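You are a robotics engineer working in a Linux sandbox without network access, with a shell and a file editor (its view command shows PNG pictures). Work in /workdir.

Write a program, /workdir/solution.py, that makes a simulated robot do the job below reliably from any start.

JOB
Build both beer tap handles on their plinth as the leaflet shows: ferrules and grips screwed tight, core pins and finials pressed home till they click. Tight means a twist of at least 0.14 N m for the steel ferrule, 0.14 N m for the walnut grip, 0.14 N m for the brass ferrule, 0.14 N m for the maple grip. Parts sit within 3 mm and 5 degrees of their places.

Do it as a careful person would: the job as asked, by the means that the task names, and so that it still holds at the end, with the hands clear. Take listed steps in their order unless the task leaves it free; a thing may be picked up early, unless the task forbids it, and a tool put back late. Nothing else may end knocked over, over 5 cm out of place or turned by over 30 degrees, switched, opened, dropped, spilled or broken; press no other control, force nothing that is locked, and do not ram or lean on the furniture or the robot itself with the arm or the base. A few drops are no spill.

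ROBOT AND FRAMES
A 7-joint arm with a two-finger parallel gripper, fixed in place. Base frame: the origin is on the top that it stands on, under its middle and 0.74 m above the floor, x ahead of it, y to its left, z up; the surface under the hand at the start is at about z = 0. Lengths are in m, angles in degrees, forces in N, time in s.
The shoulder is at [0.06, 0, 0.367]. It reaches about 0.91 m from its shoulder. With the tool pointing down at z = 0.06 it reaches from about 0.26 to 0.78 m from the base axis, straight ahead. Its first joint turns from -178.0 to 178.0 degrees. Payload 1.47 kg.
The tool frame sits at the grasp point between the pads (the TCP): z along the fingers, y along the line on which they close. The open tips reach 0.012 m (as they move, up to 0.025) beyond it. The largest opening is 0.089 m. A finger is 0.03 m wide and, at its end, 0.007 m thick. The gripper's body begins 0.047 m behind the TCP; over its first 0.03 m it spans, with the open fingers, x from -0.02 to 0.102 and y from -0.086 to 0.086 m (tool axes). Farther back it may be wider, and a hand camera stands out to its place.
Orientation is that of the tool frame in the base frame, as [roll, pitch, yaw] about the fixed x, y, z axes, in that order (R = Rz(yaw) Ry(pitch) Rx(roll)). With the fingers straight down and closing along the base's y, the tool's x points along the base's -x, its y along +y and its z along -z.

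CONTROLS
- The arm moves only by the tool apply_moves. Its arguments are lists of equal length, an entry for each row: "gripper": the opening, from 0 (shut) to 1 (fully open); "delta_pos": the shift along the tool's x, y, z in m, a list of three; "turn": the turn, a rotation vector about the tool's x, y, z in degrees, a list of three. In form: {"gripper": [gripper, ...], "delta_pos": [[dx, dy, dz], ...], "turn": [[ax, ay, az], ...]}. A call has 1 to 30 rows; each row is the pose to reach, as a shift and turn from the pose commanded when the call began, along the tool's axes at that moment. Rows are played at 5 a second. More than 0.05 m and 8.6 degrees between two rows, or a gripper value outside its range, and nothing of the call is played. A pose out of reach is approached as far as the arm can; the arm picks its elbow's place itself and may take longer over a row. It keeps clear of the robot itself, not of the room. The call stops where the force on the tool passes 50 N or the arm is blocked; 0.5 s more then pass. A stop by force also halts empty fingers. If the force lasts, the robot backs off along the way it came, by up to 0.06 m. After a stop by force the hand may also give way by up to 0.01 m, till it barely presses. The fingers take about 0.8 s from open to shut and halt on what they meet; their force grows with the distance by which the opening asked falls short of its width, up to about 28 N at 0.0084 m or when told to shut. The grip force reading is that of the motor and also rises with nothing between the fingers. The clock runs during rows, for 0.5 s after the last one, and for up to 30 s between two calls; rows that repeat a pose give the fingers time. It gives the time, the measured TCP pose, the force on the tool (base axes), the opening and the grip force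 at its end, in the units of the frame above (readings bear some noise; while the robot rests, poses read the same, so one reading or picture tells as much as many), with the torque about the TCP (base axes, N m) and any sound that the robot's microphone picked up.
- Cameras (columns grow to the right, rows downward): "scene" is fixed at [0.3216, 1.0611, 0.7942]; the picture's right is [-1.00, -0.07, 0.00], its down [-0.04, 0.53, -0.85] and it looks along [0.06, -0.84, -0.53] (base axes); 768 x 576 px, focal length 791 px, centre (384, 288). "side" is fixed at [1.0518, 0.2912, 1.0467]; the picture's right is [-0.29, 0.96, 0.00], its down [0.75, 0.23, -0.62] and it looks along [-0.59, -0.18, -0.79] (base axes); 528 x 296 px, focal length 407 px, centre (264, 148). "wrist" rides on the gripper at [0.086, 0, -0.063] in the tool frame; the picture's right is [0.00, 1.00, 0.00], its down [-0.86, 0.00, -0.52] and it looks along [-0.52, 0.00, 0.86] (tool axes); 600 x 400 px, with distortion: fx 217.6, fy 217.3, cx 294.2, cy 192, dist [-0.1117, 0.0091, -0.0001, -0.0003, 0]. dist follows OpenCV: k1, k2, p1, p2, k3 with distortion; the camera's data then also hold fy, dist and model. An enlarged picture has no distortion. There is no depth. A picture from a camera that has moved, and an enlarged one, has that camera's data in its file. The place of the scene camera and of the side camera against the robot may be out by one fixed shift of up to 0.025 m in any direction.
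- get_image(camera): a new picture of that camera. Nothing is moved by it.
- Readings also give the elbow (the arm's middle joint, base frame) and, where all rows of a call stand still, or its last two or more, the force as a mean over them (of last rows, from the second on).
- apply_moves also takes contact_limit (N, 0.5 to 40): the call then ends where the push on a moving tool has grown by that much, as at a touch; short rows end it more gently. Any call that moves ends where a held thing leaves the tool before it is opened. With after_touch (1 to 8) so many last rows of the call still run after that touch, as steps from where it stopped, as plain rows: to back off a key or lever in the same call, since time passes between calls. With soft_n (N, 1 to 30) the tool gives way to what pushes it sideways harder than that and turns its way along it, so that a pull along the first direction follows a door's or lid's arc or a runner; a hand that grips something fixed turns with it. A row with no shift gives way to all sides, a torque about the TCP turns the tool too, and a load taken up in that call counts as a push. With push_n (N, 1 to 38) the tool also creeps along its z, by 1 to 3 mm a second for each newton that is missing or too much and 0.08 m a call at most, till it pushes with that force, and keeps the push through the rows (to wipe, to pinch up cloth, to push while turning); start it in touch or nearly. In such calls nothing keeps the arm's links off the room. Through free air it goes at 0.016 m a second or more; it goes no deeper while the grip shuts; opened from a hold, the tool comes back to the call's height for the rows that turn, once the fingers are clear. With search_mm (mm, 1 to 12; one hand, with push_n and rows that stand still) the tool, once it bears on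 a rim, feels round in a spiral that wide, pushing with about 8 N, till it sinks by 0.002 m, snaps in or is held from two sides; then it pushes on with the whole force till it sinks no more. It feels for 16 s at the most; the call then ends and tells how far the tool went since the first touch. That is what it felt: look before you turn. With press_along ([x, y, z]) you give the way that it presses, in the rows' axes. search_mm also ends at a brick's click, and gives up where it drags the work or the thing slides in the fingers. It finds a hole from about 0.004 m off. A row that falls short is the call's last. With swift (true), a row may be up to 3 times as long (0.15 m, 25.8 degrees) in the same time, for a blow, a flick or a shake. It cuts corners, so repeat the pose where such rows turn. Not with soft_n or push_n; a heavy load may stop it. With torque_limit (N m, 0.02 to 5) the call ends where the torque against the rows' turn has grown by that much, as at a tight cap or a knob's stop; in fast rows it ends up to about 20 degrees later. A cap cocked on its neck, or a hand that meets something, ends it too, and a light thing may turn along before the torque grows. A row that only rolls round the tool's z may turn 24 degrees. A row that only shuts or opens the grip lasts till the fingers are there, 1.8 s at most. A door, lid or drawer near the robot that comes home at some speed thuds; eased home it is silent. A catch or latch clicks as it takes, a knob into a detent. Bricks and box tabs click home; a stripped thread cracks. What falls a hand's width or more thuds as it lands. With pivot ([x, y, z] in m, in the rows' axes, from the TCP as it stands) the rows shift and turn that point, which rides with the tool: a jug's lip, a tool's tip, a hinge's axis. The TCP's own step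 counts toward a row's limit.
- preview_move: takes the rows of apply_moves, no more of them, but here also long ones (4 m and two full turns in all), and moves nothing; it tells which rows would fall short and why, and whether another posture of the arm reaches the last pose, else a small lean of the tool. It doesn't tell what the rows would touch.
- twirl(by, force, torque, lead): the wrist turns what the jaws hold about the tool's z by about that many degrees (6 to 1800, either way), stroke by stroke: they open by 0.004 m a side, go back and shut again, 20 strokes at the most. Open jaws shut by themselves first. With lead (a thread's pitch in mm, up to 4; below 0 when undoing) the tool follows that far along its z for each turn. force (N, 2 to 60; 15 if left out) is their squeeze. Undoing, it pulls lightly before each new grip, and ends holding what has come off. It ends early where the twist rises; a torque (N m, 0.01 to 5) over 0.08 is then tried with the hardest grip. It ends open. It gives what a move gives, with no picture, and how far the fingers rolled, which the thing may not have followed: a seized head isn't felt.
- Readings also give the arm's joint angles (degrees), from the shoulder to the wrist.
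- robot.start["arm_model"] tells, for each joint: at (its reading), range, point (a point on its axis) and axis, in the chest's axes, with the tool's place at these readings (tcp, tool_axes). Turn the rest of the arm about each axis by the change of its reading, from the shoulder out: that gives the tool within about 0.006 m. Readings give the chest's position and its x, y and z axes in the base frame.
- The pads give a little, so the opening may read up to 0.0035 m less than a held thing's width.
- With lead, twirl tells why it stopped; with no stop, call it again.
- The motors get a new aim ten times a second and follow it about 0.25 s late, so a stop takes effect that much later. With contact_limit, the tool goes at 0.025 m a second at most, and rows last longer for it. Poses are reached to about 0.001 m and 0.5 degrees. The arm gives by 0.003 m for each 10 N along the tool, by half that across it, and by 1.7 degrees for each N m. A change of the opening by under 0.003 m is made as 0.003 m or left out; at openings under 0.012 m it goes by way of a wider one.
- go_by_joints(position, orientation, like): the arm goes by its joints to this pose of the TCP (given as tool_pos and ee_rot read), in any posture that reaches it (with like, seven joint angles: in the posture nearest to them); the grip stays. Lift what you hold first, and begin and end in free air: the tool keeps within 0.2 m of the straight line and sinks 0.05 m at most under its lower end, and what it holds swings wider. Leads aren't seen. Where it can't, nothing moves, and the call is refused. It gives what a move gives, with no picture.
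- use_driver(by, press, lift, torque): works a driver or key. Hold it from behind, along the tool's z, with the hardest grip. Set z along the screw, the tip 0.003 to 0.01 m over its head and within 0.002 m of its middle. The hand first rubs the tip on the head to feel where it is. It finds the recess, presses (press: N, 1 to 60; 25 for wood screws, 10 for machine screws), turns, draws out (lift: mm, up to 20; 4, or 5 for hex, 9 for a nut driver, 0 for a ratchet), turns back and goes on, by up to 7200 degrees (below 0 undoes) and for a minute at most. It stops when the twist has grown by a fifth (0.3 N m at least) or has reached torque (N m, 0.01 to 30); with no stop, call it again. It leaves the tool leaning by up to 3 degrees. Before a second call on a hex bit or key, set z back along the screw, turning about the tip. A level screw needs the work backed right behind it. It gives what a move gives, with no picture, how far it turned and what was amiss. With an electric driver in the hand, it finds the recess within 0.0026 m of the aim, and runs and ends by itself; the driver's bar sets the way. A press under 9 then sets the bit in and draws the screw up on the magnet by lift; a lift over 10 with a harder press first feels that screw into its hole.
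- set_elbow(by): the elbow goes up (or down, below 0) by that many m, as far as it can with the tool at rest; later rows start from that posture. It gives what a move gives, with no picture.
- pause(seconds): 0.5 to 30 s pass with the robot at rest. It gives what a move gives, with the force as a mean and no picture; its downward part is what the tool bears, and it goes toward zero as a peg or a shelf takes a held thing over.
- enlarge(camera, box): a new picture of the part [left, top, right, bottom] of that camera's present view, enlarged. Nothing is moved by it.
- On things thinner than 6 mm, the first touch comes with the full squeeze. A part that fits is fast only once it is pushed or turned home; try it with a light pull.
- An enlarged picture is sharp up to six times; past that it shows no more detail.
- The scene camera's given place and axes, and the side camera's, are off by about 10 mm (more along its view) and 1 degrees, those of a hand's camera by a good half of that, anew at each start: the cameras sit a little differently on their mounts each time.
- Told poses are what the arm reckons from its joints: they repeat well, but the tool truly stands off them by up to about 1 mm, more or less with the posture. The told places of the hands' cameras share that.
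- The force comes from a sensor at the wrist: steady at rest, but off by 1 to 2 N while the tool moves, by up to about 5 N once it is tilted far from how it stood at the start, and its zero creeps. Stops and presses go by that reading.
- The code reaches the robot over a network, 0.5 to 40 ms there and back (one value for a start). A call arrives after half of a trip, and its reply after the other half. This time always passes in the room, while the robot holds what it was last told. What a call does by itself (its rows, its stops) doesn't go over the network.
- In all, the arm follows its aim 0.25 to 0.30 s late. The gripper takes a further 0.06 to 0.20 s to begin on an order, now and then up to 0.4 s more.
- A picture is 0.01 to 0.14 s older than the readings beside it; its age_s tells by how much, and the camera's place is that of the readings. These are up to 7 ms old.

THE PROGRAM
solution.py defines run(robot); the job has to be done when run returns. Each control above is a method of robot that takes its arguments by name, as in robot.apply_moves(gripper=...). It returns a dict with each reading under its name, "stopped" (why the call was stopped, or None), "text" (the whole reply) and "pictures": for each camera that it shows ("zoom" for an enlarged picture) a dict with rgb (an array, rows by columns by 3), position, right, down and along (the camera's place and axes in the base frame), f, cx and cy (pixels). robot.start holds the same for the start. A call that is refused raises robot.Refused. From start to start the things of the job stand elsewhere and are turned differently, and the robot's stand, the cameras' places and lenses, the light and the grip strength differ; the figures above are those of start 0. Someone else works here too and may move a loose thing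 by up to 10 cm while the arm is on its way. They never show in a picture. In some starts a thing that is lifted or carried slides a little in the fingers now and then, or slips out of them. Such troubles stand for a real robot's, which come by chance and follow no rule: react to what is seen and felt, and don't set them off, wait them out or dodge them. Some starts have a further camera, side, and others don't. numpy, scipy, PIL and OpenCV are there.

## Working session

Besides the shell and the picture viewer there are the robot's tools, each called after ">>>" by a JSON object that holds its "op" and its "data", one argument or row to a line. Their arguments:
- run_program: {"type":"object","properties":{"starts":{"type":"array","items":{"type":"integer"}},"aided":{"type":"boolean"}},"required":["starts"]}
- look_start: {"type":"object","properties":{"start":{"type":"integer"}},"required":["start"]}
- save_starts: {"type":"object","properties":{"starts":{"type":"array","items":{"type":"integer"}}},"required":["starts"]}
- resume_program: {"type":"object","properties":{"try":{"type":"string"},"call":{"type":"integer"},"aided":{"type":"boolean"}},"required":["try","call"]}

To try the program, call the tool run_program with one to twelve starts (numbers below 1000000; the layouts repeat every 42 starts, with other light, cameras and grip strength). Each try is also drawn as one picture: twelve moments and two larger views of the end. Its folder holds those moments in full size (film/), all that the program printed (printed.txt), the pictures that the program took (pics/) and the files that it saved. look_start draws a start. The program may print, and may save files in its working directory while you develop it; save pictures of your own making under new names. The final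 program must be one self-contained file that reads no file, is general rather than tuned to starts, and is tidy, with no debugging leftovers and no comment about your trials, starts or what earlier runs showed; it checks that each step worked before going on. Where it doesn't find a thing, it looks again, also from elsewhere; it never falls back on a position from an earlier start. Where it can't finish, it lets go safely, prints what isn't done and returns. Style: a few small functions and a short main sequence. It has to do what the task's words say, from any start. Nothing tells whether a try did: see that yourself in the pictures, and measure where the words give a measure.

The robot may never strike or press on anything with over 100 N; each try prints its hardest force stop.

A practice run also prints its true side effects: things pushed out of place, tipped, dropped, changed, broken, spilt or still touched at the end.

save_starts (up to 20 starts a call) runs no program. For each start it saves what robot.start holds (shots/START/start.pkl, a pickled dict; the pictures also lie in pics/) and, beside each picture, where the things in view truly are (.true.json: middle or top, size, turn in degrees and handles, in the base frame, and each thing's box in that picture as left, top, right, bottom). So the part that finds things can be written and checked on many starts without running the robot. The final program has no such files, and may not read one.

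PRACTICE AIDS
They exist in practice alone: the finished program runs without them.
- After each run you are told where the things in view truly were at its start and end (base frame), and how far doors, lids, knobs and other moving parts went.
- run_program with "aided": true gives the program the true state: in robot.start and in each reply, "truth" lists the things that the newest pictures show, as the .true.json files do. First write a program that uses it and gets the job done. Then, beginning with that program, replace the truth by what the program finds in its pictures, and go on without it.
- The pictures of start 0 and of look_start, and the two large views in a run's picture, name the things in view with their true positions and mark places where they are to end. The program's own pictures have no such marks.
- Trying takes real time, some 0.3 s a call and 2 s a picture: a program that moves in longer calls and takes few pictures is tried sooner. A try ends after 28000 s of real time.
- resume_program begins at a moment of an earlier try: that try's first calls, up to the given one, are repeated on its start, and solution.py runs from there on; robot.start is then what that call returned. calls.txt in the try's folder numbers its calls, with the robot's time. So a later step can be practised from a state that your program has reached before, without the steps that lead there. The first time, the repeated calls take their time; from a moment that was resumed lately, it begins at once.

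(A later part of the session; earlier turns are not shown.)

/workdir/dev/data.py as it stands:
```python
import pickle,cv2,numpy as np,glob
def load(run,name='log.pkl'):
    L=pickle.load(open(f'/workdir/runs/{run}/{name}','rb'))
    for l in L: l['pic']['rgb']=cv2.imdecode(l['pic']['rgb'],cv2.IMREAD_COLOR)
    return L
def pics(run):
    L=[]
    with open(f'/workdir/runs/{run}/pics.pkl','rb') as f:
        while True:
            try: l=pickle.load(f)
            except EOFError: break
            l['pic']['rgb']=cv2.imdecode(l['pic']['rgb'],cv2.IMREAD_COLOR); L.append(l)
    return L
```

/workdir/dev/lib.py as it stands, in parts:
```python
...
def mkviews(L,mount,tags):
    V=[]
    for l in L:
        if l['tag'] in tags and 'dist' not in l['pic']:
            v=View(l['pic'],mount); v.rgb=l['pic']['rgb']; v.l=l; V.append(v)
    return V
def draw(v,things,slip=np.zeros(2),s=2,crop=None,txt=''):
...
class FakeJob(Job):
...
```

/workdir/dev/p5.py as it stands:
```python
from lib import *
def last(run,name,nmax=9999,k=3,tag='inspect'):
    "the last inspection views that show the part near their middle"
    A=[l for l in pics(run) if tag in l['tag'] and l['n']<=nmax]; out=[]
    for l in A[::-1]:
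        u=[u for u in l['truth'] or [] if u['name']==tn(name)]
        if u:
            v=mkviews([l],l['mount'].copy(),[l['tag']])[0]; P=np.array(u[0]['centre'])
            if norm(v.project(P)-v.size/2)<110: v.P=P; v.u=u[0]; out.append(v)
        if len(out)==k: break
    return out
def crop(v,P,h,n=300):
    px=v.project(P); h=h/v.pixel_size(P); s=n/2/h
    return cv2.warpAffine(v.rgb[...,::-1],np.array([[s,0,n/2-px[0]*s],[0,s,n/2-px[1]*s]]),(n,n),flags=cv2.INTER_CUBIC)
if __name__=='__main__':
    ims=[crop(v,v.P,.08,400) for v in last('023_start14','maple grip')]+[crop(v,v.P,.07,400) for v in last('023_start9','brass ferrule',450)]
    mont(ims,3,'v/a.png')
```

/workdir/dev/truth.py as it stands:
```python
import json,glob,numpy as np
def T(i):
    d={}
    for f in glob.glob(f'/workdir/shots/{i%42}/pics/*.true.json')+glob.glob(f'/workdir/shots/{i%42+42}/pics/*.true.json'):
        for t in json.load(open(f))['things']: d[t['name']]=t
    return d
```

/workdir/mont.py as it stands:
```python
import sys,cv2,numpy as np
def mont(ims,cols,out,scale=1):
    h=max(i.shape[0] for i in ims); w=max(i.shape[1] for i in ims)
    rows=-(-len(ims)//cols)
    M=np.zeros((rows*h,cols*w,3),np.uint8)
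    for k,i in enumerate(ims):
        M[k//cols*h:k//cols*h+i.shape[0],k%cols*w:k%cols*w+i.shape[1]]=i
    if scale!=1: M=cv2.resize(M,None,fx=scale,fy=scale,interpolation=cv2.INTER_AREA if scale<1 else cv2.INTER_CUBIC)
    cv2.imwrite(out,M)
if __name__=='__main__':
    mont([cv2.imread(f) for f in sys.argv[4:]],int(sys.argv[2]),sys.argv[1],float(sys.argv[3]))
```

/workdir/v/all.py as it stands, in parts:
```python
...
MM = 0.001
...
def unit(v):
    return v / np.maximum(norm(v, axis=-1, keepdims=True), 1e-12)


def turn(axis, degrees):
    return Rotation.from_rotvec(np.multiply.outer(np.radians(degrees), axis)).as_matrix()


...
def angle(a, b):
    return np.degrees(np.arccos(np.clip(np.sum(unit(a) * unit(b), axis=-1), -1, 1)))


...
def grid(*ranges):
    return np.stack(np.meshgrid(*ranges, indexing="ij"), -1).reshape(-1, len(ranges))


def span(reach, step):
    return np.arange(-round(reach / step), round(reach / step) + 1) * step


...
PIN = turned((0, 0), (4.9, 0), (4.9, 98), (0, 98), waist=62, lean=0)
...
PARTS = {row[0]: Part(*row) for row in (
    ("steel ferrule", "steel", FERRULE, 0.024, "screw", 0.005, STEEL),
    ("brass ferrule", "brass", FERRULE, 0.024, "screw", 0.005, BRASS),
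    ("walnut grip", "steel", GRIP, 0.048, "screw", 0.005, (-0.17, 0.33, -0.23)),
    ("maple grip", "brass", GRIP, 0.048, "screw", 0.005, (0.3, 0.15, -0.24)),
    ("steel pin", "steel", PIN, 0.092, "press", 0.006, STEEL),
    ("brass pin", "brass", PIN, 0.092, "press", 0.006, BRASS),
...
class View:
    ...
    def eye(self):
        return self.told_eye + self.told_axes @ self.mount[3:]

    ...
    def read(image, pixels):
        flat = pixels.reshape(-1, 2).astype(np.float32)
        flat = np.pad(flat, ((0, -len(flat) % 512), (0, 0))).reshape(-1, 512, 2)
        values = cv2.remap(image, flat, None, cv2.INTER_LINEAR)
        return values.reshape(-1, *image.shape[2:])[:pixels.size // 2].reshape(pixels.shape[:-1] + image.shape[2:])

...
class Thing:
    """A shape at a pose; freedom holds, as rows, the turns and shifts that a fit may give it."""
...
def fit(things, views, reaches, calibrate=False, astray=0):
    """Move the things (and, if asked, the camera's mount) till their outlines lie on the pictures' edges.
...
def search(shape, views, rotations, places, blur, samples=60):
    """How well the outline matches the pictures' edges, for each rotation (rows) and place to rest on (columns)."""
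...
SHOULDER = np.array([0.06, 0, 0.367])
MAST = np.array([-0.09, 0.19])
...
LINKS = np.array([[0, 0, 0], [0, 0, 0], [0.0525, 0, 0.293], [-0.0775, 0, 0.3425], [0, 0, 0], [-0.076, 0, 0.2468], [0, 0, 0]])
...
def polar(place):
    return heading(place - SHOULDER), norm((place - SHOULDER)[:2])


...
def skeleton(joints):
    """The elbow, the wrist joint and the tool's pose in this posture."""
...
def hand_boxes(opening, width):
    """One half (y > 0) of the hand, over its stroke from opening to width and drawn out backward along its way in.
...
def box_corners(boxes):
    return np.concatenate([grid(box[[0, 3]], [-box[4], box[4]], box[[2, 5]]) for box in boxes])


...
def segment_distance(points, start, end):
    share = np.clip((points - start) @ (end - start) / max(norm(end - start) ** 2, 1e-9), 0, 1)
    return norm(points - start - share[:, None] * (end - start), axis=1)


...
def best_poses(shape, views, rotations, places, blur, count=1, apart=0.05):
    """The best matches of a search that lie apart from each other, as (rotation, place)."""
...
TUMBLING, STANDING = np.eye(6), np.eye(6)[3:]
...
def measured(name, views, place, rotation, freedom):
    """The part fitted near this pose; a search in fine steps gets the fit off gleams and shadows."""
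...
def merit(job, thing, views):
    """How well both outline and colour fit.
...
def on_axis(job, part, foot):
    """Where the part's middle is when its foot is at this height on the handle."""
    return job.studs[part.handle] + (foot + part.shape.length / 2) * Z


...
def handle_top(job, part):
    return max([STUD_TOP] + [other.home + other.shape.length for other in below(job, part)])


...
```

View /workdir/v/a.png

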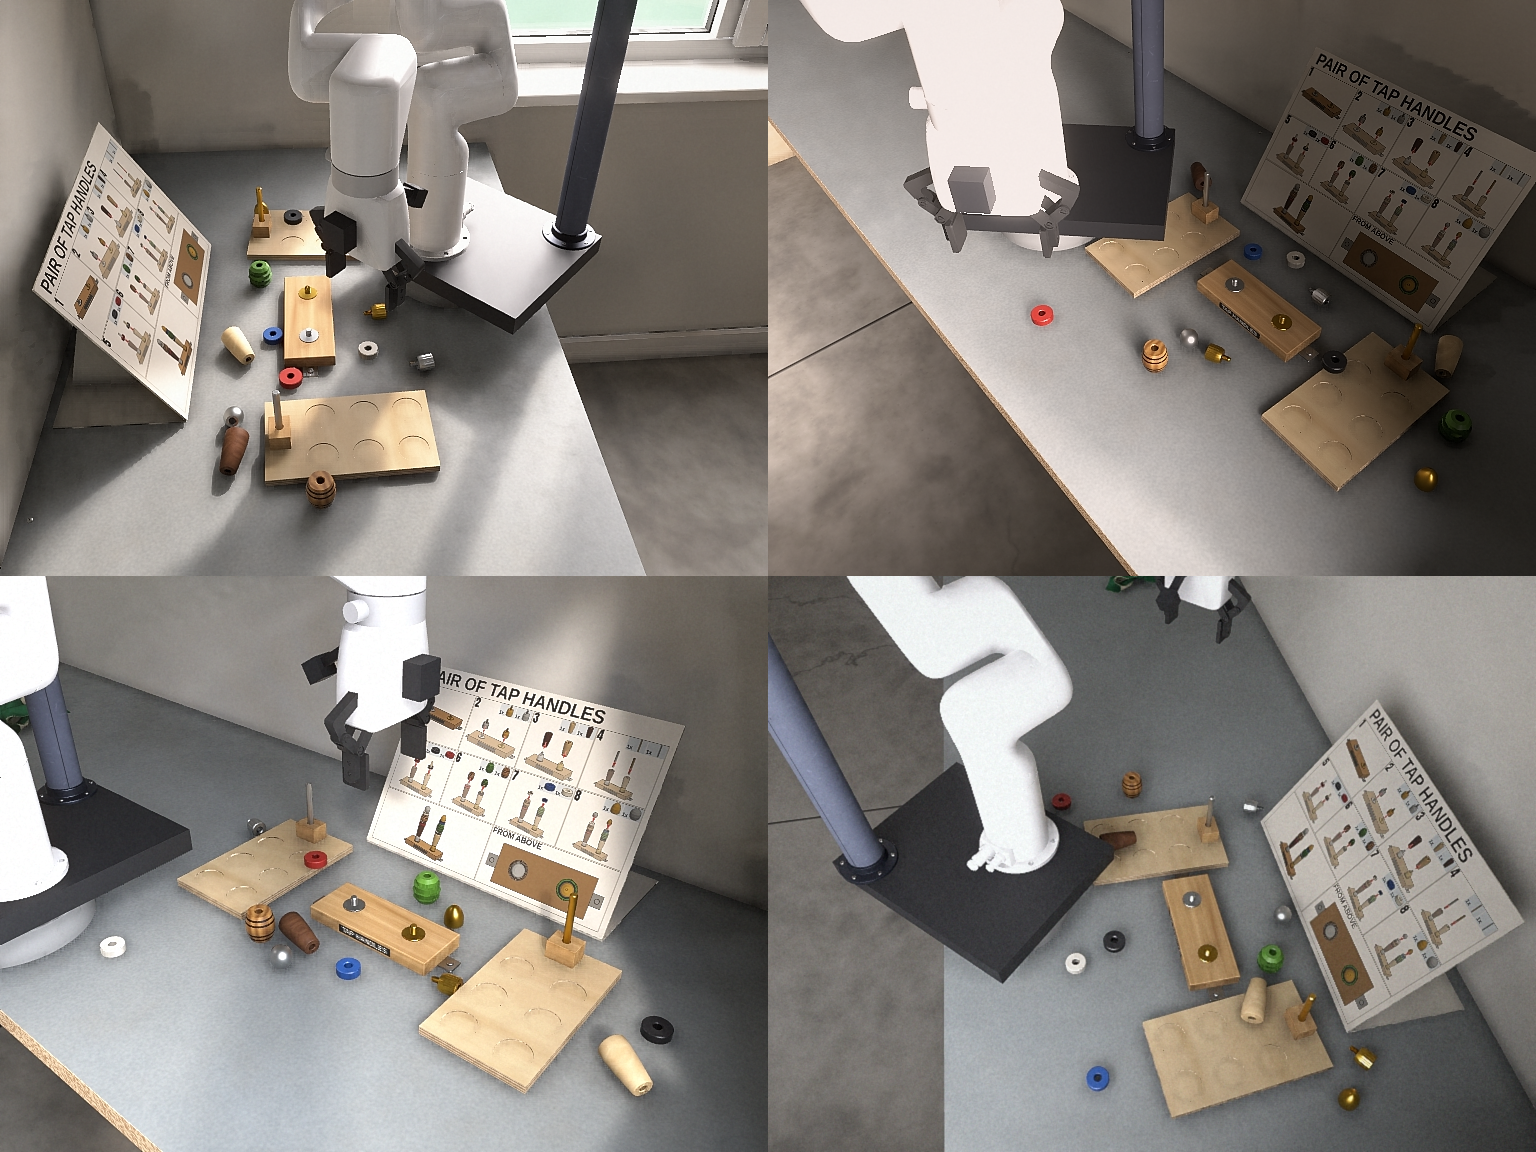

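```bash
cd /workdir && cat > v/m1.py <<'E'
import sys,re,json; sys.path.insert(0,'/workdir/dev')
from lib import *
for i,px in ((6,(570,236)),(10,(1150-768,138)),(30,(63,795-576)),(12,(868-768,863-576))):
    c=pickle.load(open(f'shots/{i}/start.pkl','rb'))['pictures']['scene']
    d=np.array(c['along'])+(px[0]-c['cx'])/c['f']*np.array(c['right'])+(px[1]-c['cy'])/c['f']*np.array(c['down'])
    p=np.array(c['position']); print(i,p+d*(0.105-p[2])/d[2])
Q=[];S=[];B=[]
for f in glob.glob('runs/02[2-6]_start*/log.txt'):
    prev=None
    for l in open(f):
        m=re.search(r" q \[(.*?)\]",l)
        if m:
            q=np.array(eval('['+m[1]+']'),float); Q.append(q)
            if ' go_by_joints ' in l and prev is not None and 'stopped' not in l: S.append((prev,q))
            if "robot's body" in l and 'short by' in l: B.append(q)
            prev=q
pickle.dump((Q,S,B),open('v/mast.pkl','wb')); print(len(Q),len(S),len(B))
def frames(q):
    R=np.eye(3); P=[SHOULDER]; Rs=[]
    for ax,d,l in zip(itertools.cycle((Z,Y)),q,LINKS):
        R=R@turn(ax,d); P.append(P[-1]+R@l); Rs.append(R)
    return P,Rs
import matplotlib; 
E
sed -i '$d' v/m1.py; python3 v/m1.py; cat runs/025_start*/events.txt | cut -c1-220 | head -60
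```

```text
6 [-0.0931  0.1884  0.105 ]
10 [-0.0763  0.1911  0.105 ]
30 [-0.0974  0.1638  0.105 ]
12 [-0.1169  0.1944  0.105 ]
15205 6788 17cat: 'runs/025_start*/events.txt': No such file or directory
```

```bash
cd /workdir && cat > v/m2.py <<'E'
import sys,re,json; sys.path.insert(0,'/workdir/dev')
from lib import *
Q,S,B=pickle.load(open('v/mast.pkl','rb'))
im=np.full((900,900,3),255,np.uint8)
def px(p): return (int(450-(p[1]-0.12)*2200),int(450-(p[0]+0.08)*2200))
for a,b in S:
    if min(a[1],b[1])<-30:
        for q in np.linspace(a,b,8): cv2.circle(im,px(skeleton(q)[0]),1,(200,200,0),-1)
for q in Q:
    if q[1]<-30: cv2.circle(im,px(skeleton(q)[0]),2,(255,0,0) if abs(q[2])<10 else (0,160,0) if q[2]>0 else (200,0,200),-1)
for q in B: cv2.circle(im,px(skeleton(q)[0]),5,(0,0,255),1)
for r in (.03,.1,.135): cv2.circle(im,px(MAST),int(r*2200),(0,0,0),1)
cv2.circle(im,px(SHOULDER),6,(0,0,0),-1)
cv2.imwrite('v/a.png',im)
E
python3 v/m2.py; ls runs | grep 025; cat runs/025*/printed.txt | cut -c1-200 | head -70
```

```text
025_start6
```

View /workdir/v/a.png

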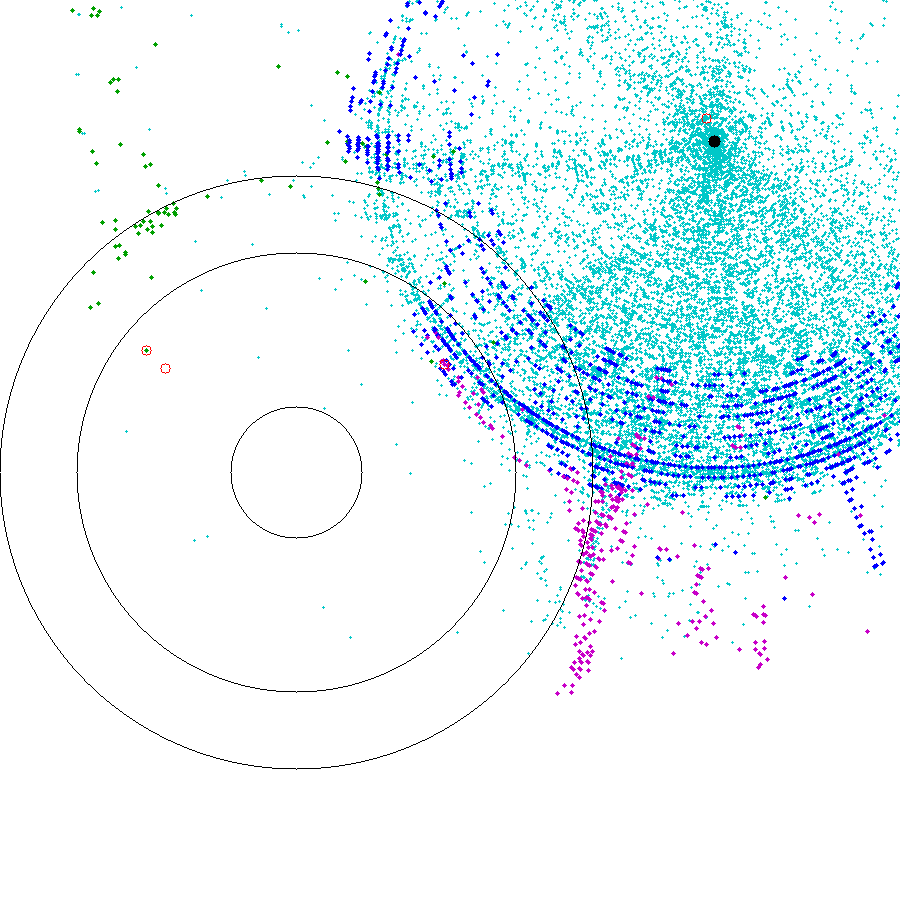

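```bash
cd /workdir && cat > v/m3.py <<'E'
import re,sys
for s in sys.argv[1:]:
    L=[l for l in open(f'runs/{s}/log.txt') if not l.startswith('##')]; prev=None; pend=[]; print('==',s)
    for l in L:
        m=re.search(r" t \S+ (\[.*?\]).* q (\[.*?\])",l)
        if 'REFUSED' in l: pend.append('R')
        elif 'PREVIEW' in l and pend: pend.append('p')
        elif m:
            if pend: print(l.split()[0],l.split()[1][-22:],''.join(pend),l.split()[2],prev,'->',m[2].replace(' ',''),m[1].replace(' ',''))
            pend=[]; prev=m[2].replace(' ','')
E
python3 v/m3.py 026_start5 026_start14 026_start21 026_start23 026_start28 | cut -c1-170
```

```text
== 026_start5
11 find_plinth/look R mv20 [34,-41,0,144,0,81,0] -> [-10,-47,-26,144,-17,85,20] [0.2387,-0.1791,0.3636]
36 survey_views/look R mv20 [-11,-27,0,131,0,77,0] -> [-25,-48,-23,142,-17,86,20] [0.1906,-0.2205,0.39]
48 survey_views/look R mv12 [-77,-4,0,110,0,80,0] -> [-86,-41,6,140,3,86,-4] [0.1108,-0.249,0.3942]
82 inspect/look R mv15 [-26,-42,0,153,0,72,0] -> [-23,-66,-45,150,-40,90,42] [0.0811,-0.2571,0.3215]
119 inspect/look R mv3 [-57,-40,-1,151,-1,74,1] -> [-61,-40,-4,150,-2,75,2] [0.1655,-0.2313,0.3249]
127 inspect/look R mv13 [-89,-9,-2,126,0,68,0] -> [-82,-44,16,153,12,72,-12] [0.1757,-0.2298,0.3199]
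147 inspect/look R mv5 [-25,-40,0,151,0,74,0] -> [-30,-44,-11,153,-8,71,8] [0.2484,-0.1749,0.3205]
164 set_down R mv20 [-10,6,0,145,-25,36,-52] -> [41,21,13,137,-69,61,99] [0.3995,0.2039,0.1256]
228 take/inspect/look R mv18 [-6,-40,0,151,0,74,0] -> [-25,-54,-40,149,-29,84,31] [0.1201,-0.2461,0.3237]
248 take/survey_views/look R mv20 [-11,-26,0,131,0,77,0] -> [-25,-48,-24,142,-17,86,20] [0.1905,-0.2207,0.3894]
287 set_down Rp go_by_joints [13,3,0,149,-19,73,151] -> [17,12,2,149,-43,16,82] [0.4178,0.1243,0.0973]
290 set_down R mv20 [17,12,2,149,-43,16,82] -> [29,22,-5,150,-66,-43,11] [0.3355,0.3414,0.1708]
312 set_down R mv20 [56,34,2,108,-12,59,-17] -> [112,42,-41,133,-62,34,143] [0.3452,0.3341,0.0812]
371 set_down R mv20 [23,40,2,99,-38,46,-66] -> [60,43,-28,111,-49,40,60] [0.5734,0.1926,0.1021]
470 seen_on_handle/look R mv17 [-18,-37,1,158,0,65,0] -> [-24,-62,-53,154,-42,83,40] [0.0778,-0.2543,0.2721]
525 seat R mv16 [-64,-14,-2,149,-1,45,6] -> [-21,-51,-17,172,-15,59,12] [0.2369,-0.1269,0.2302]
556 seen_on_handle/look R mv18 [-17,-40,0,149,0,76,1] -> [-23,-62,-45,146,-35,92,39] [0.078,-0.2536,0.3349]
595 seat R mv9 [-29,-25,-2,152,-1,52,18] -> [-21,-53,-15,168,-13,65,12] [0.2382,-0.1271,0.2603]
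610 seen_on_handle/look R mv20 [17,-39,0,152,0,72,0] -> [-30,-45,-28,152,-18,75,18] [0.1778,-0.225,0.3098]
657 seen_on_handle/look R mv16 [-20,-45,-15,163,-10,69,10] -> [-24,-56,-40,146,-30,88,34] [0.1099,-0.2499,0.3382]
696 seat R mv12 [-55,-27,-1,154,-1,53,4] -> [-20,-54,-16,168,-14,65,12] [0.2385,-0.1273,0.2598]
708 seen_on_handle/look R mv18 [-17,-41,0,145,0,81,0] -> [-24,-60,-42,142,-32,95,39] [0.0773,-0.2534,0.3637]
794 seat R mv20 [46,1,1,128,0,51,0] -> [6,-45,-23,159,-20,65,18] [0.3037,-0.0905,0.2798]
856 seen_on_handle/look R mv18 [-17,-41,0,141,0,85,0] -> [-23,-59,-40,138,-30,98,38] [0.0774,-0.2525,0.3843]
== 026_start14
205 set_down R mv20 [10,10,0,138,19,50,27] -> [-53,36,20,151,-41,-42,-18] [0.5051,-0.0782,0.118]
379 set_down R mv20 [27,14,-8,140,58,12,66] -> [-28,32,2,120,53,66,-109] [0.493,-0.0379,0.1169]
== 026_start21
84 inspect/look R mv16 [-27,-42,0,152,0,72,0] -> [-23,-67,-47,149,-40,92,43] [0.0701,-0.2564,0.3211]
88 inspect/look R mv15 [-23,-67,-47,149,-40,92,43] -> [-6,-58,-43,148,-33,88,36] [0.1732,-0.227,0.3243]
158 set_down R mv20 [30,15,-42,149,-113,-14,-76] -> [28,25,-14,136,-91,28,23] [0.5044,0.0421,0.0823]
271 set_down R mv20 [-27,5,1,140,-27,41,-60] -> [-27,13,-19,140,-52,52,52] [0.2207,-0.3512,0.1551]
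316 seen_on_handle/look R mv18 [-36,3,-9,122,0,60,0] -> [-84,-40,8,161,6,60,-5] [0.1239,-0.2496,0.2672]
330 set_down R mv20 [-50,32,-2,99,20,64,7] -> [-14,50,-59,125,-39,34,121] [0.0643,-0.5091,0.1654]
394 seen_on_handle/look R mv18 [-26,-16,0,131,0,70,0] -> [-87,-44,9,152,7,73,-6] [0.1233,-0.2491,0.3302]
444 seen_on_handle/look R mv19 [-43,-1,-2,116,0,70,0] -> [-86,-43,8,152,5,73,-6] [0.123,-0.2507,0.331]
467 seen_on_handle/look R mv12 [-33,-39,0,160,0,42,0] -> [-88,-42,8,156,7,58,-6] [0.1176,-0.2933,0.318]
477 take/survey_views/look R mv20 [-68,26,-4,84,2,73,-1] -> [-69,-34,-2,134,-1,85,1] [0.1534,-0.2674,0.4039]
543 seat Rp go_by_joints [-62,10,-8,117,20,53,144] -> [-63,1,-7,139,41,36,57] [0.2669,-0.4023,0.2242]
556 take/inspect/look R mv20 [-54,15,-2,98,1,72,0] -> [-68,-30,-10,153,-8,41,6] [0.1336,-0.3606,0.3073]
563 take/survey_views/look R mv14 [-78,4,3,113,0,67,0] -> [-86,-41,4,139,2,86,-3] [0.1028,-0.2499,0.3954]
650 regrip R mv20 [-88,11,-4,138,81,87,-150] -> [-64,-1,4,127,10,60,-17] [0.2932,-0.3508,0.2684]
684 seen_on_handle/look R mv12 [-34,-39,1,160,0,42,0] -> [-88,-41,8,156,7,58,-6] [0.1168,-0.2936,0.315]
709 seen_on_handle/look R mv17 [-43,0,-2,118,0,66,0] -> [-85,-43,8,156,6,68,-6] [0.1231,-0.2496,0.3046]
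737 seen_on_handle/look R mv12 [-33,-36,0,163,0,36,0] -> [-83,-39,4,158,4,53,-3] [0.1171,-0.2941,0.2919]
783 seen_on_handle/look R mv19 [-42,-1,-2,115,0,71,0] -> [-86,-44,8,152,6,72,-6] [0.1232,-0.25,0.3314]
812 seen_on_handle/look R mv12 [-33,-39,0,160,0,42,0] -> [-88,-41,8,155,7,58,-6] [0.1178,-0.2951,0.32]
835 seen_on_handle/look R mv19 [-43,-2,-2,112,0,75,0] -> [-88,-44,9,148,6,77,-7] [0.1233,-0.2501,0.3579]
850 set_down R mv20 [-58,40,1,94,18,46,-93] -> [-123,38,35,133,1,-15,-92] [0.1206,-0.5538,0.1126]
887 seen_on_handle/look R mv12 [-33,-41,0,156,0,48,0] -> [-23,-59,-41,148,-39,78,36] [0.1186,-0.2952,0.345]
938 seen_on_handle/look R mv18 [-43,-2,-1,109,0,78,0] -> [-87,-44,8,144,6,81,-6] [0.1237,-0.2493,0.3792]
942 seen_on_handle/look R mv18 [-87,-44,8,144,6,81,-6] -> [-76,-59,37,142,30,92,-36] [0.3051,-0.0821,0.3797]
983 seen_on_handle/look R mv20 [-55,14,-3,88,0,82,-1] -> [-44,-35,7,144,6,56,-4] [0.3513,-0.2119,0.3743]
990 seen_on_handle/look RpR mv5 [-48,-43,13,153,13,53,-10] -> [-59,-42,3,150,3,60,-3] [0.2412,-0.2619,0.3627]
997 seen_on_handle/look RpRpR mv2 [-59,-42,3,150,3,60,-3] -> [-58,-42,-3,149,-2,62,2] [0.2124,-0.2752,0.3641]
1000 seen_on_handle/look Rp go_by_joints [-58,-42,-3,149,-2,62,2] -> [-77,-29,-2,140,-1,61,1] [0.1289,-0.3558,0.3669]
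== 026_start23
49 survey_views/look Rp go_by_joints [-145,-41,-3,140,-2,86,2] -> [1,-41,-1,140,-1,86,1] [0.3143,-0.0036,0.3946]
52 survey_views/look Rp go_by_joints [1,-41,-1,140,-1,86,1] -> [72,-41,1,140,0,86,0] [0.1334,0.2429,0.3945]
55 survey_views/look Rp go_by_joints [72,-41,1,140,0,86,0] -> [106,-40,3,139,2,86,-2] [-0.0277,0.2383,0.3946]
58 survey_views/look Rp go_by_joints [106,-40,3,139,2,86,-2] -> [105,-40,2,140,1,86,-2] [-0.0188,0.2411,0.3947]
112 inspect/look R mv16 [-9,-40,0,150,0,74,0] -> [-49,-43,-17,151,-11,75,11] [0.1486,-0.2375,0.3247]
132 inspect/look R mv17 [-19,-42,0,152,0,72,0] -> [-24,-68,-45,151,-41,88,42] [0.0794,-0.2589,0.3178]
165 set_down R mv20 [74,4,-34,153,6,18,176] -> [104,16,-23,143,-38,40,166] [0.1998,0.3253,0.1081]
178 take/inspect/look R mv11 [73,-33,1,158,1,38,-1] -> [131,-39,-14,157,-13,50,11] [-0.0803,0.2893,0.3004]
268 take/survey_views/look Rp go_by_joints [-145,-41,-3,140,-2,86,2] -> [1,-41,-2,139,-1,86,1] [0.3138,-0.0034,0.3952]
271 take/survey_views/look Rp go_by_joints [1,-41,-2,139,-1,86,1] -> [72,-41,1,139,1,86,-1] [0.1329,0.2429,0.3949]
274 take/survey_views/look Rp go_by_joints [72,-41,1,139,1,86,-1] -> [106,-40,3,139,2,86,-2] [-0.0282,0.2379,0.3948]
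277 take/survey_views/look Rp go_by_joints [106,-40,3,139,2,86,-2] -> [105,-41,2,139,1,86,-2] [-0.0191,0.2407,0.3951]
319 set_down R mv20 [98,-26,2,146,1,59,-1] -> [106,29,16,130,-77,70,138] [0.0083,0.431,0.1259]
332 take/inspect/look Rp go_by_joints [77,-34,1,160,1,35,-1] -> [97,-35,2,161,2,35,-1] [0.0063,0.3458,0.2923]
335 take/inspect/look Rp go_by_joints [97,-35,2,161,2,35,-1] -> [106,-36,3,162,3,35,-2] [-0.0547,0.3292,0.292]
338 take/inspect/look R mv4 [106,-36,3,162,3,35,-2] -> [160,-46,-41,159,-43,46,32] [-0.1112,0.3031,0.2915]
397 take/survey_views/look Rp go_by_joints [-144,-41,-3,140,-2,86,2] -> [1,-41,-1,140,-1,86,1] [0.3136,-0.0036,0.3944]
400 take/survey_views/look Rp go_by_joints [1,-41,-1,140,-1,86,1] -> [72,-41,1,140,0,86,-1] [0.1333,0.2427,0.3949]
403 take/survey_views/look Rp go_by_joints [72,-41,1,140,0,86,-1] -> [106,-41,3,139,2,86,-2] [-0.0273,0.2377,0.3947]
406 take/survey_views/look Rp go_by_joints [106,-41,3,139,2,86,-2] -> [105,-40,2,139,1,86,-2] [-0.0187,0.2413,0.3945]
473 make_room/inspect/look Rp go_by_joints [74,-43,2,156,1,64,-1] -> [97,-43,3,156,2,64,-2] [0.0113,0.269,0.3131]
476 make_room/inspect/look Rp go_by_joints [97,-43,3,156,2,64,-2] -> [109,-43,3,156,2,64,-2] [-0.0437,0.2531,0.3127]
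485 make_room/inspect/look RpRpRpR mv3 [109,-43,3,156,2,64,-2] -> [147,-41,-26,153,-20,61,18] [-0.0836,0.2706,0.3096]
490 make_room/inspect/look RpR mv4 [147,-41,-26,153,-20,61,18] -> [172,-49,-43,150,-37,67,32] [-0.1057,0.2758,0.315]
495 make_room/inspect/look RpRp go_by_joints [172,-49,-43,150,-37,67,32] -> [118,-17,3,136,1,59,-1] [-0.1365,0.3301,0.3145]
518 set_down R mv20 [76,55,2,69,-16,78,-27] -> [107,40,6,112,-84,62,142] [0.0203,0.549,0.1124]
== 026_start28
33 survey_views/look R mv15 [-34,-33,0,138,0,72,0] -> [-90,-45,5,144,4,81,-4] [0.0928,-0.2551,0.3876]
53 survey_views/look R mv15 [-126,-40,-1,140,-1,86,1] -> [-94,-44,20,139,12,88,-15] [0.1637,-0.2325,0.3953]
65 inspect/look R mv20 [-17,0,-3,116,0,69,0] -> [-52,-40,-20,152,-14,64,13] [0.1384,-0.2834,0.3144]
137 inspect/look R mv16 [-3,-40,-1,151,0,74,0] -> [-38,-44,-22,150,-15,77,15] [0.1644,-0.2318,0.326]
259 seen_on_handle/look R mv20 [65,47,-139,153,31,69,92] -> [44,-3,-123,154,5,66,64] [0.1178,-0.1551,0.1451]
390 set_down R mv19 [14,38,0,100,-10,66,-16] -> [75,36,-38,134,-72,42,156] [0.4895,0.119,0.1111]
432 seen_on_handle/look R mv12 [-45,-19,-27,165,-17,34,-25] -> [-83,-38,1,158,1,64,0] [0.0975,-0.2511,0.2731]
525 seen_on_handle/look R mv6 [-67,-32,-2,158,-2,55,2] -> [-87,-41,4,149,3,76,-3] [0.097,-0.2518,0.3361]
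529 seen_on_handle/look R mv14 [-87,-41,4,149,3,76,-3] -> [-61,-44,24,148,15,79,-16] [0.2778,-0.13,0.3365]
556 seen_on_handle/look R mv13 [-44,-19,0,138,0,66,0] -> [-89,-40,0,153,0,72,0] [0.0629,-0.253,0.31]
631 take R mv13 [-30,-40,-1,153,0,72,0] -> [-94,-45,22,172,22,59,17] [0.1255,-0.189,0.2002]
642 seat R mv14 [-95,-52,19,166,19,73,17] -> [-76,-34,28,155,16,65,-14] [0.2408,-0.1941,0.2599]
677 seen_on_handle/look R mv7 [-67,-28,-2,160,-1,48,1] -> [-88,-41,5,149,3,76,-3] [0.0959,-0.2514,0.3373]
727 seen_on_handle/look R mv7 [-66,-31,-3,158,-2,52,2] -> [-88,-41,4,145,3,81,-4] [0.0963,-0.2521,0.3648]
829 seen_on_handle/look R mv6 [-67,-35,-2,154,-1,61,2] -> [-87,-41,4,141,2,85,-3] [0.096,-0.2512,0.3861]
```

```bash
cd /workdir && cat > v/m4.py <<'E'
import sys; sys.path.insert(0,'/workdir/dev')
from p5 import *
L=pics('026_start6'); ims=[]
for n in (533,652,668,940):
    A=[l for l in L if l['n']<=n and 'seen_on' in l['tag']][-3:]
    V=mkviews(A,A[0]['mount'].copy(),[A[0]['tag']]); job=FakeJob(A[0]['things']); job.grey=A[0]['grey']; job.studs=A[0]['studs']; job.mounted=A[0]['mounted']
    part=PARTS['steel pin']; home=on_axis(job,part,part.home); shape=PIN
    rises = np.arange(-0.002, handle_top(job, part) - part.home + 0.003, 0.0015)
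    places = home - shape.length / 2 * Z + grid(span(0.0045, 0.0015), span(0.0045, 0.0015), rises)
    p=best_poses(shape, V, [np.eye(3)], places, MM)[0][1]
    t=measured(part.name,V,p,np.eye(3),STANDING); print(n,(p-home)*1000,(t.place-home)*1000,t.score,merit(job,t,V))
    u=Thing(part.name,PIN,home,np.eye(3),STANDING); fit([u],V,[2,2,1.5,1.5,1,1]); print('   from home',(u.place-home)*1000,u.score,merit(job,u,V))
    ims+=[draw(v,[t],crop=.07) for v in V]
mont(ims,3,'v/a.png')
E
python3 v/m4.py
```

```text
533 [ 0.  0. 16.] [-0.625  -0.0192 16.4309] 0.4494524554989766 0.16190876571741913
   from home [-0.5899  0.1173 -0.2638] 0.37026137805238857 0.4815586093952531
652 [-1.5  0.  -0.5] [-1.107  -0.2922 -0.325 ] 0.3646141950675277 0.4877942580718714
   from home [-0.9479 -0.2733 -0.1427] 0.3644274963705357 0.4901545641234058
668 [ 0.  0. 16.] [-0.6531  0.3761 15.4084] 0.461836402482489 0.12808018635476676
   from home [-0.7801  0.2958 -0.8183] 0.389996842177546 0.5069209193926166
940 [0.  0.  2.5] [-0.3804 -0.2343  3.1859] 0.37205307121238834 0.5144533714654628
   from home [-0.4092 -0.2386 -0.3941] 0.3759441682282584 0.5132104439649244
```

View /workdir/v/a.png

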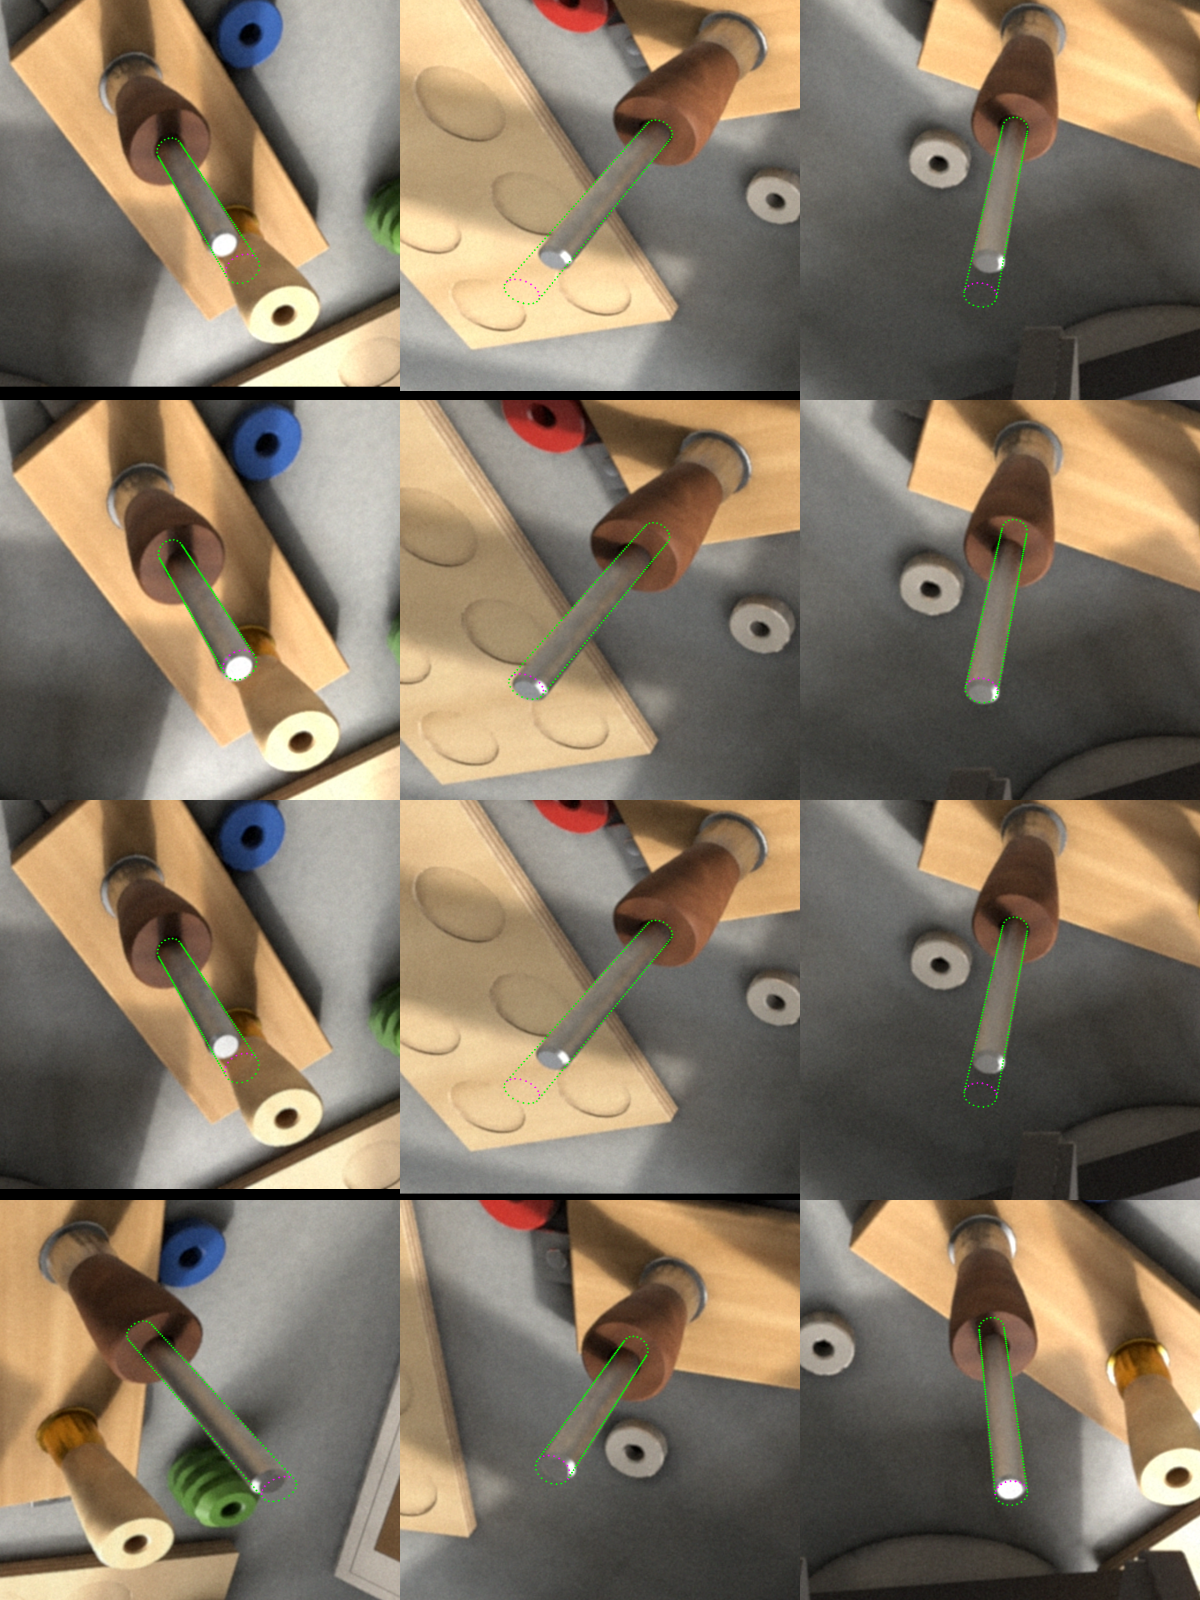

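```bash
cd /workdir && python3 - <<'E'
import sys; sys.path.insert(0,'dev')
exec(open('dev/lib.py').read())
from truth import T
R=[]
for i in range(42):
    t=T(i)
    for u in (t.values() if isinstance(t,dict) else t):
        if 'centre' in u and 'leaflet' not in u['name'] and 'rack' not in u['name']:
            p=np.array(u['centre']); R.append((round(norm(p[:2]-MAST),3),i,u['name'],p,round(polar(p)[0]),round(polar(p)[1],2)))
for r in sorted(R,key=lambda r:r[0])[:14]: print(r)
E
ls shots/10/pics
```

```text
(np.float64(0.08), 10, 'walnut grip', array([-0.11 ,  0.267,  0.016]), 122, np.float64(0.32))
(np.float64(0.134), 10, 'steel core pin', array([0.008, 0.281, 0.063]), 100, np.float64(0.29))
(np.float64(0.212), 19, 'walnut grip', array([0.11 , 0.261, 0.016]), 79, np.float64(0.27))
(np.float64(0.218), 2, 'white collar', array([0.036, 0.368, 0.006]), 94, np.float64(0.37))
(np.float64(0.219), 36, 'walnut grip', array([0.112, 0.275, 0.03 ]), 79, np.float64(0.28))
(np.float64(0.232), 16, 'steel finial', array([0.069, 0.359, 0.015]), 89, np.float64(0.36))
(np.float64(0.234), 15, 'red collar', array([0.06 , 0.369, 0.006]), 90, np.float64(0.37))
(np.float64(0.243), 36, 'white collar', array([0.112, 0.325, 0.02 ]), 81, np.float64(0.33))
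(np.float64(0.247), 14, 'red collar', array([0.139, 0.283, 0.02 ]), 74, np.float64(0.29))
(np.float64(0.248), 7, 'steel ferrule', array([0.14 , 0.283, 0.013]), 74, np.float64(0.29))
(np.float64(0.251), 10, 'blue collar', array([0.087, 0.368, 0.006]), 86, np.float64(0.37))
(np.float64(0.257), 27, 'steel finial', array([0.154, 0.272, 0.029]), 71, np.float64(0.29))
(np.float64(0.257), 30, 'steel ferrule', array([0.077, 0.386, 0.013]), 87, np.float64(0.39))
(np.float64(0.258), 23, 'wooden hop cone', array([0.166, 0.156, 0.021]), 56, np.float64(0.19))
000_scene.json
000_scene.png
000_scene.true.json
000_side.json
000_side.png
000_side.true.json
000_wrist.json
000_wrist.png
000_wrist.true.json
```

>>> {"op": "look_start", "data": {
  "start": 10
}}

```text
clock: 0.0
tool_pos: [0.4446, 0.069, 0.3486]
ee_rot: [-179.9, 0.1, 180.0]
force: [0.0, 0.0, 0.0]
ft_torque: [0.0, 0.0, 0.0]
grip_width: 0.0888
grasp_force: 0.0
joint angles: [88.1, -42.9, -61.7, 127.2, -37.7, 79.3, -137.4]
elbow: [0.0999, -0.1829, 0.599]
chest position: [0.0001, 0.0001, 0.367]
chest axes: [[1.0, 0.0002, 0.0], [-0.0002, 1.0, 0.0], [0.0, 0.0, 1.0]]
pictures: runs/027_start10/pics/000_scene.png, runs/027_start10/pics/000_wrist.png, runs/027_start10/pics/000_side.png
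```

View /workdir/runs/027_start10/pics/000_scene.png

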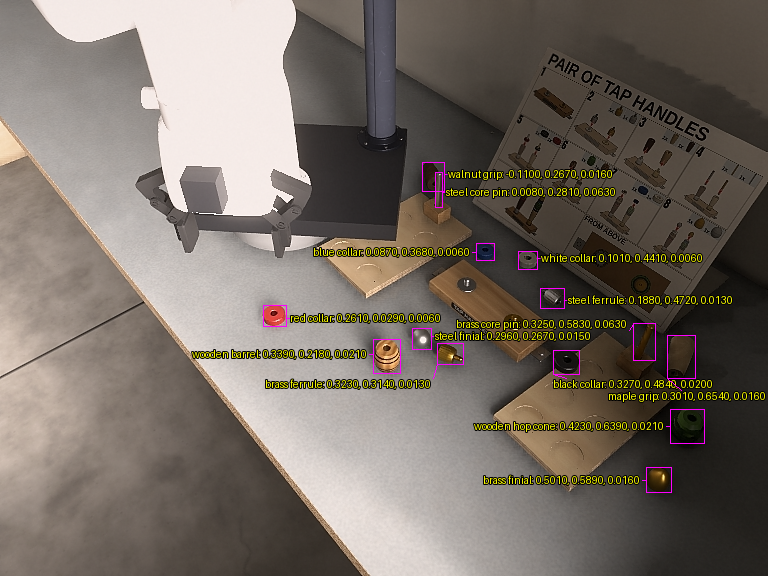

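View /workdir/runs/027_start10/pics/000_side.png

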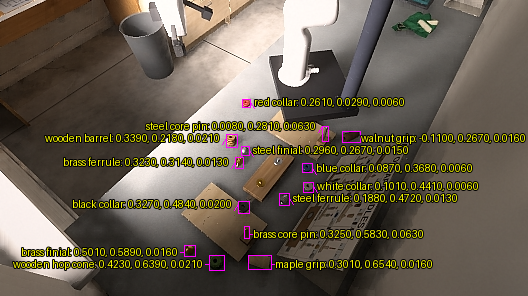

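```bash
cd /workdir && cat > v/m5.py <<'E'
import sys,re,json; sys.path.insert(0,'/workdir/dev')
from lib import *
Q,S,B=pickle.load(open('v/mast.pkl','rb'))
def mg(joints,a=.06,r=.09):
    elbow, wrist, _ = skeleton(joints)
    axle = a * unit(np.cross(elbow - SHOULDER, wrist - elbow))
    return segment_distance(MAST[None], (elbow - axle)[:2], (elbow + axle)[:2])[0] - r
g=np.array([mg(b) for a,b in S]); print('ends',np.sort(g)[:40].round(3))
g=np.array([mg(q) for q in Q]); i=np.argsort(g); print('all',g[i][:400:10].round(3))
for j1 in range(-100,-10,5): print(j1,[round(mg(np.array([j1,j2,0,150,0,70,0.])),3) for j2 in (-33,-38,-41,-44,-50)])
# fingertips
R=[]
for f in glob.glob('runs/02[2-6]_start*/log.txt'):
    L=[l for l in open(f) if 'take/close_on' in l and not l.startswith('##')]
    for a,b in zip(L,L[1:]):
        if 'contact_limit' in a:
            m=re.search(r" t \S+ (\[.*?\]) (\[.*?\])",a); w=float(re.search(r" w (\S+)",b)[1]); m2=re.search(r" t \S+ (\[.*?\]) (\[.*?\]) F (\[.*?\])",b)
            p=np.array(eval(m[1])); Rm=Rotation.from_euler('xyz',eval(m[2]),degrees=True).as_matrix()
            low=(p+box_corners(hand_boxes(w,w)[:1])@Rm.T)[:,2].min()
            R.append((round(low*1000,1),f[5:16],a.split()[0],w,round(angle(Rm[:,2],-Z)),'dz',round((eval(m2[1])[2]-p[2])*1000,1),'F',eval(m2[3])[2],'STOP' if 'stopped' in b else '','contact' if 'stopped' in a else ''))
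print(len(R))
for r in sorted(R)[:24]: print(*r)
E
python3 v/m5.py
```

```text
ends [-0.049 -0.047 -0.046 -0.044 -0.043 -0.039 -0.033 -0.031 -0.03  -0.03  -0.029 -0.029 -0.027 -0.027 -0.024 -0.024 -0.023 -0.023 -0.02  -0.02  -0.019 -0.019 -0.019 -0.018 -0.018 -0.018 -0.018 -0.018
 -0.017 -0.016 -0.016 -0.016 -0.016 -0.015 -0.015 -0.015 -0.015 -0.015 -0.015 -0.014]
all [-0.073 -0.067 -0.063 -0.062 -0.06  -0.053 -0.048 -0.043 -0.034 -0.031 -0.029 -0.028 -0.026 -0.024 -0.023 -0.021 -0.02  -0.018 -0.018 -0.017 -0.016 -0.015 -0.015 -0.014 -0.014 -0.014 -0.013 -0.013
 -0.012 -0.012 -0.012 -0.012 -0.012 -0.012 -0.011 -0.011 -0.011 -0.011 -0.011 -0.011]
-100 [np.float64(0.039), np.float64(0.033), np.float64(0.031), np.float64(0.031), np.float64(0.034)]
-95 [np.float64(0.032), np.float64(0.022), np.float64(0.019), np.float64(0.017), np.float64(0.017)]
-90 [np.float64(0.027), np.float64(0.013), np.float64(0.007), np.float64(0.003), np.float64(0.0)]
-85 [np.float64(0.023), np.float64(0.007), np.float64(-0.002), np.float64(-0.008), np.float64(-0.016)]
-80 [np.float64(0.022), np.float64(0.002), np.float64(-0.008), np.float64(-0.018), np.float64(-0.031)]
-75 [np.float64(0.023), np.float64(0.001), np.float64(-0.012), np.float64(-0.023), np.float64(-0.042)]
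-70 [np.float64(0.025), np.float64(0.002), np.float64(-0.011), np.float64(-0.024), np.float64(-0.048)]
-65 [np.float64(0.03), np.float64(0.007), np.float64(-0.007), np.float64(-0.02), np.float64(-0.045)]
-60 [np.float64(0.034), np.float64(0.011), np.float64(-0.003), np.float64(-0.016), np.float64(-0.041)]
-55 [np.float64(0.036), np.float64(0.013), np.float64(-0.001), np.float64(-0.014), np.float64(-0.039)]
-50 [np.float64(0.036), np.float64(0.013), np.float64(-0.001), np.float64(-0.014), np.float64(-0.039)]
-45 [np.float64(0.035), np.float64(0.011), np.float64(-0.002), np.float64(-0.015), np.float64(-0.04)]
-40 [np.float64(0.031), np.float64(0.008), np.float64(-0.006), np.float64(-0.019), np.float64(-0.044)]
-35 [np.float64(0.027), np.float64(0.003), np.float64(-0.01), np.float64(-0.023), np.float64(-0.048)]
-30 [np.float64(0.023), np.float64(0.001), np.float64(-0.012), np.float64(-0.024), np.float64(-0.045)]
-25 [np.float64(0.022), np.float64(0.001), np.float64(-0.01), np.float64(-0.02), np.float64(-0.035)]
-20 [np.float64(0.023), np.float64(0.005), np.float64(-0.004), np.float64(-0.012), np.float64(-0.021)]
-15 [np.float64(0.025), np.float64(0.011), np.float64(0.004), np.float64(-0.001), np.float64(-0.005)]
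438
-0.7 026_start23 502 0.0319 22 dz 0.7 F 0.0 STOP 
0.2 026_start5/ 281 0.0256 47 dz 0.0 F -0.4  
0.4 026_start6/ 1291 0.0315 15 dz 0.0 F 0.3  
0.5 022_start15 150 0.026 25 dz 0.0 F -0.6  contact
0.5 023_start15 187 0.026 25 dz -0.1 F -0.8  contact
0.5 026_start6/ 484 0.0099 8 dz -0.1 F 0.3  contact
0.8 024_start27 148 0.0257 25 dz 0.2 F 0.3  
1.0 026_start21 634 0.0099 8 dz 0.0 F -0.6  
1.7 024_start14 503 0.0101 7 dz -0.1 F 0.9  
1.9 026_start21 537 0.0091 14 dz -0.1 F -0.6  
2.0 023_start13 758 0.0276 0 dz 0.2 F 1.1  
2.0 026_start5/ 158 0.0259 15 dz 0.0 F 0.3  
2.1 022_start15 370 0.0336 18 dz 0.1 F 1.7  
2.1 024_start6/ 1862 0.0321 0 dz 0.0 F -0.3  
2.2 024_start27 238 0.0252 25 dz 0.0 F 0.3  
2.3 022_start6/ 250 0.0261 22 dz 0.1 F 0.4  
2.4 022_start1/ 190 0.026 15 dz 0.3 F 0.2  
2.4 022_start9/ 984 0.0099 0 dz -0.1 F 0.7  
2.4 024_start6/ 1885 0.0 15 dz 0.0 F -0.1  
2.4 026_start30 143 0.0251 15 dz 0.0 F -0.5  
2.4 026_start6/ 282 0.0336 35 dz 0.1 F -0.1  
2.5 024_start9/ 253 0.0255 16 dz -0.1 F 0.6  
2.6 022_start13 382 0.0336 22 dz 0.7 F 0.8  
2.6 023_start13 286 0.0328 6 dz 0.2 F 0.7  
```

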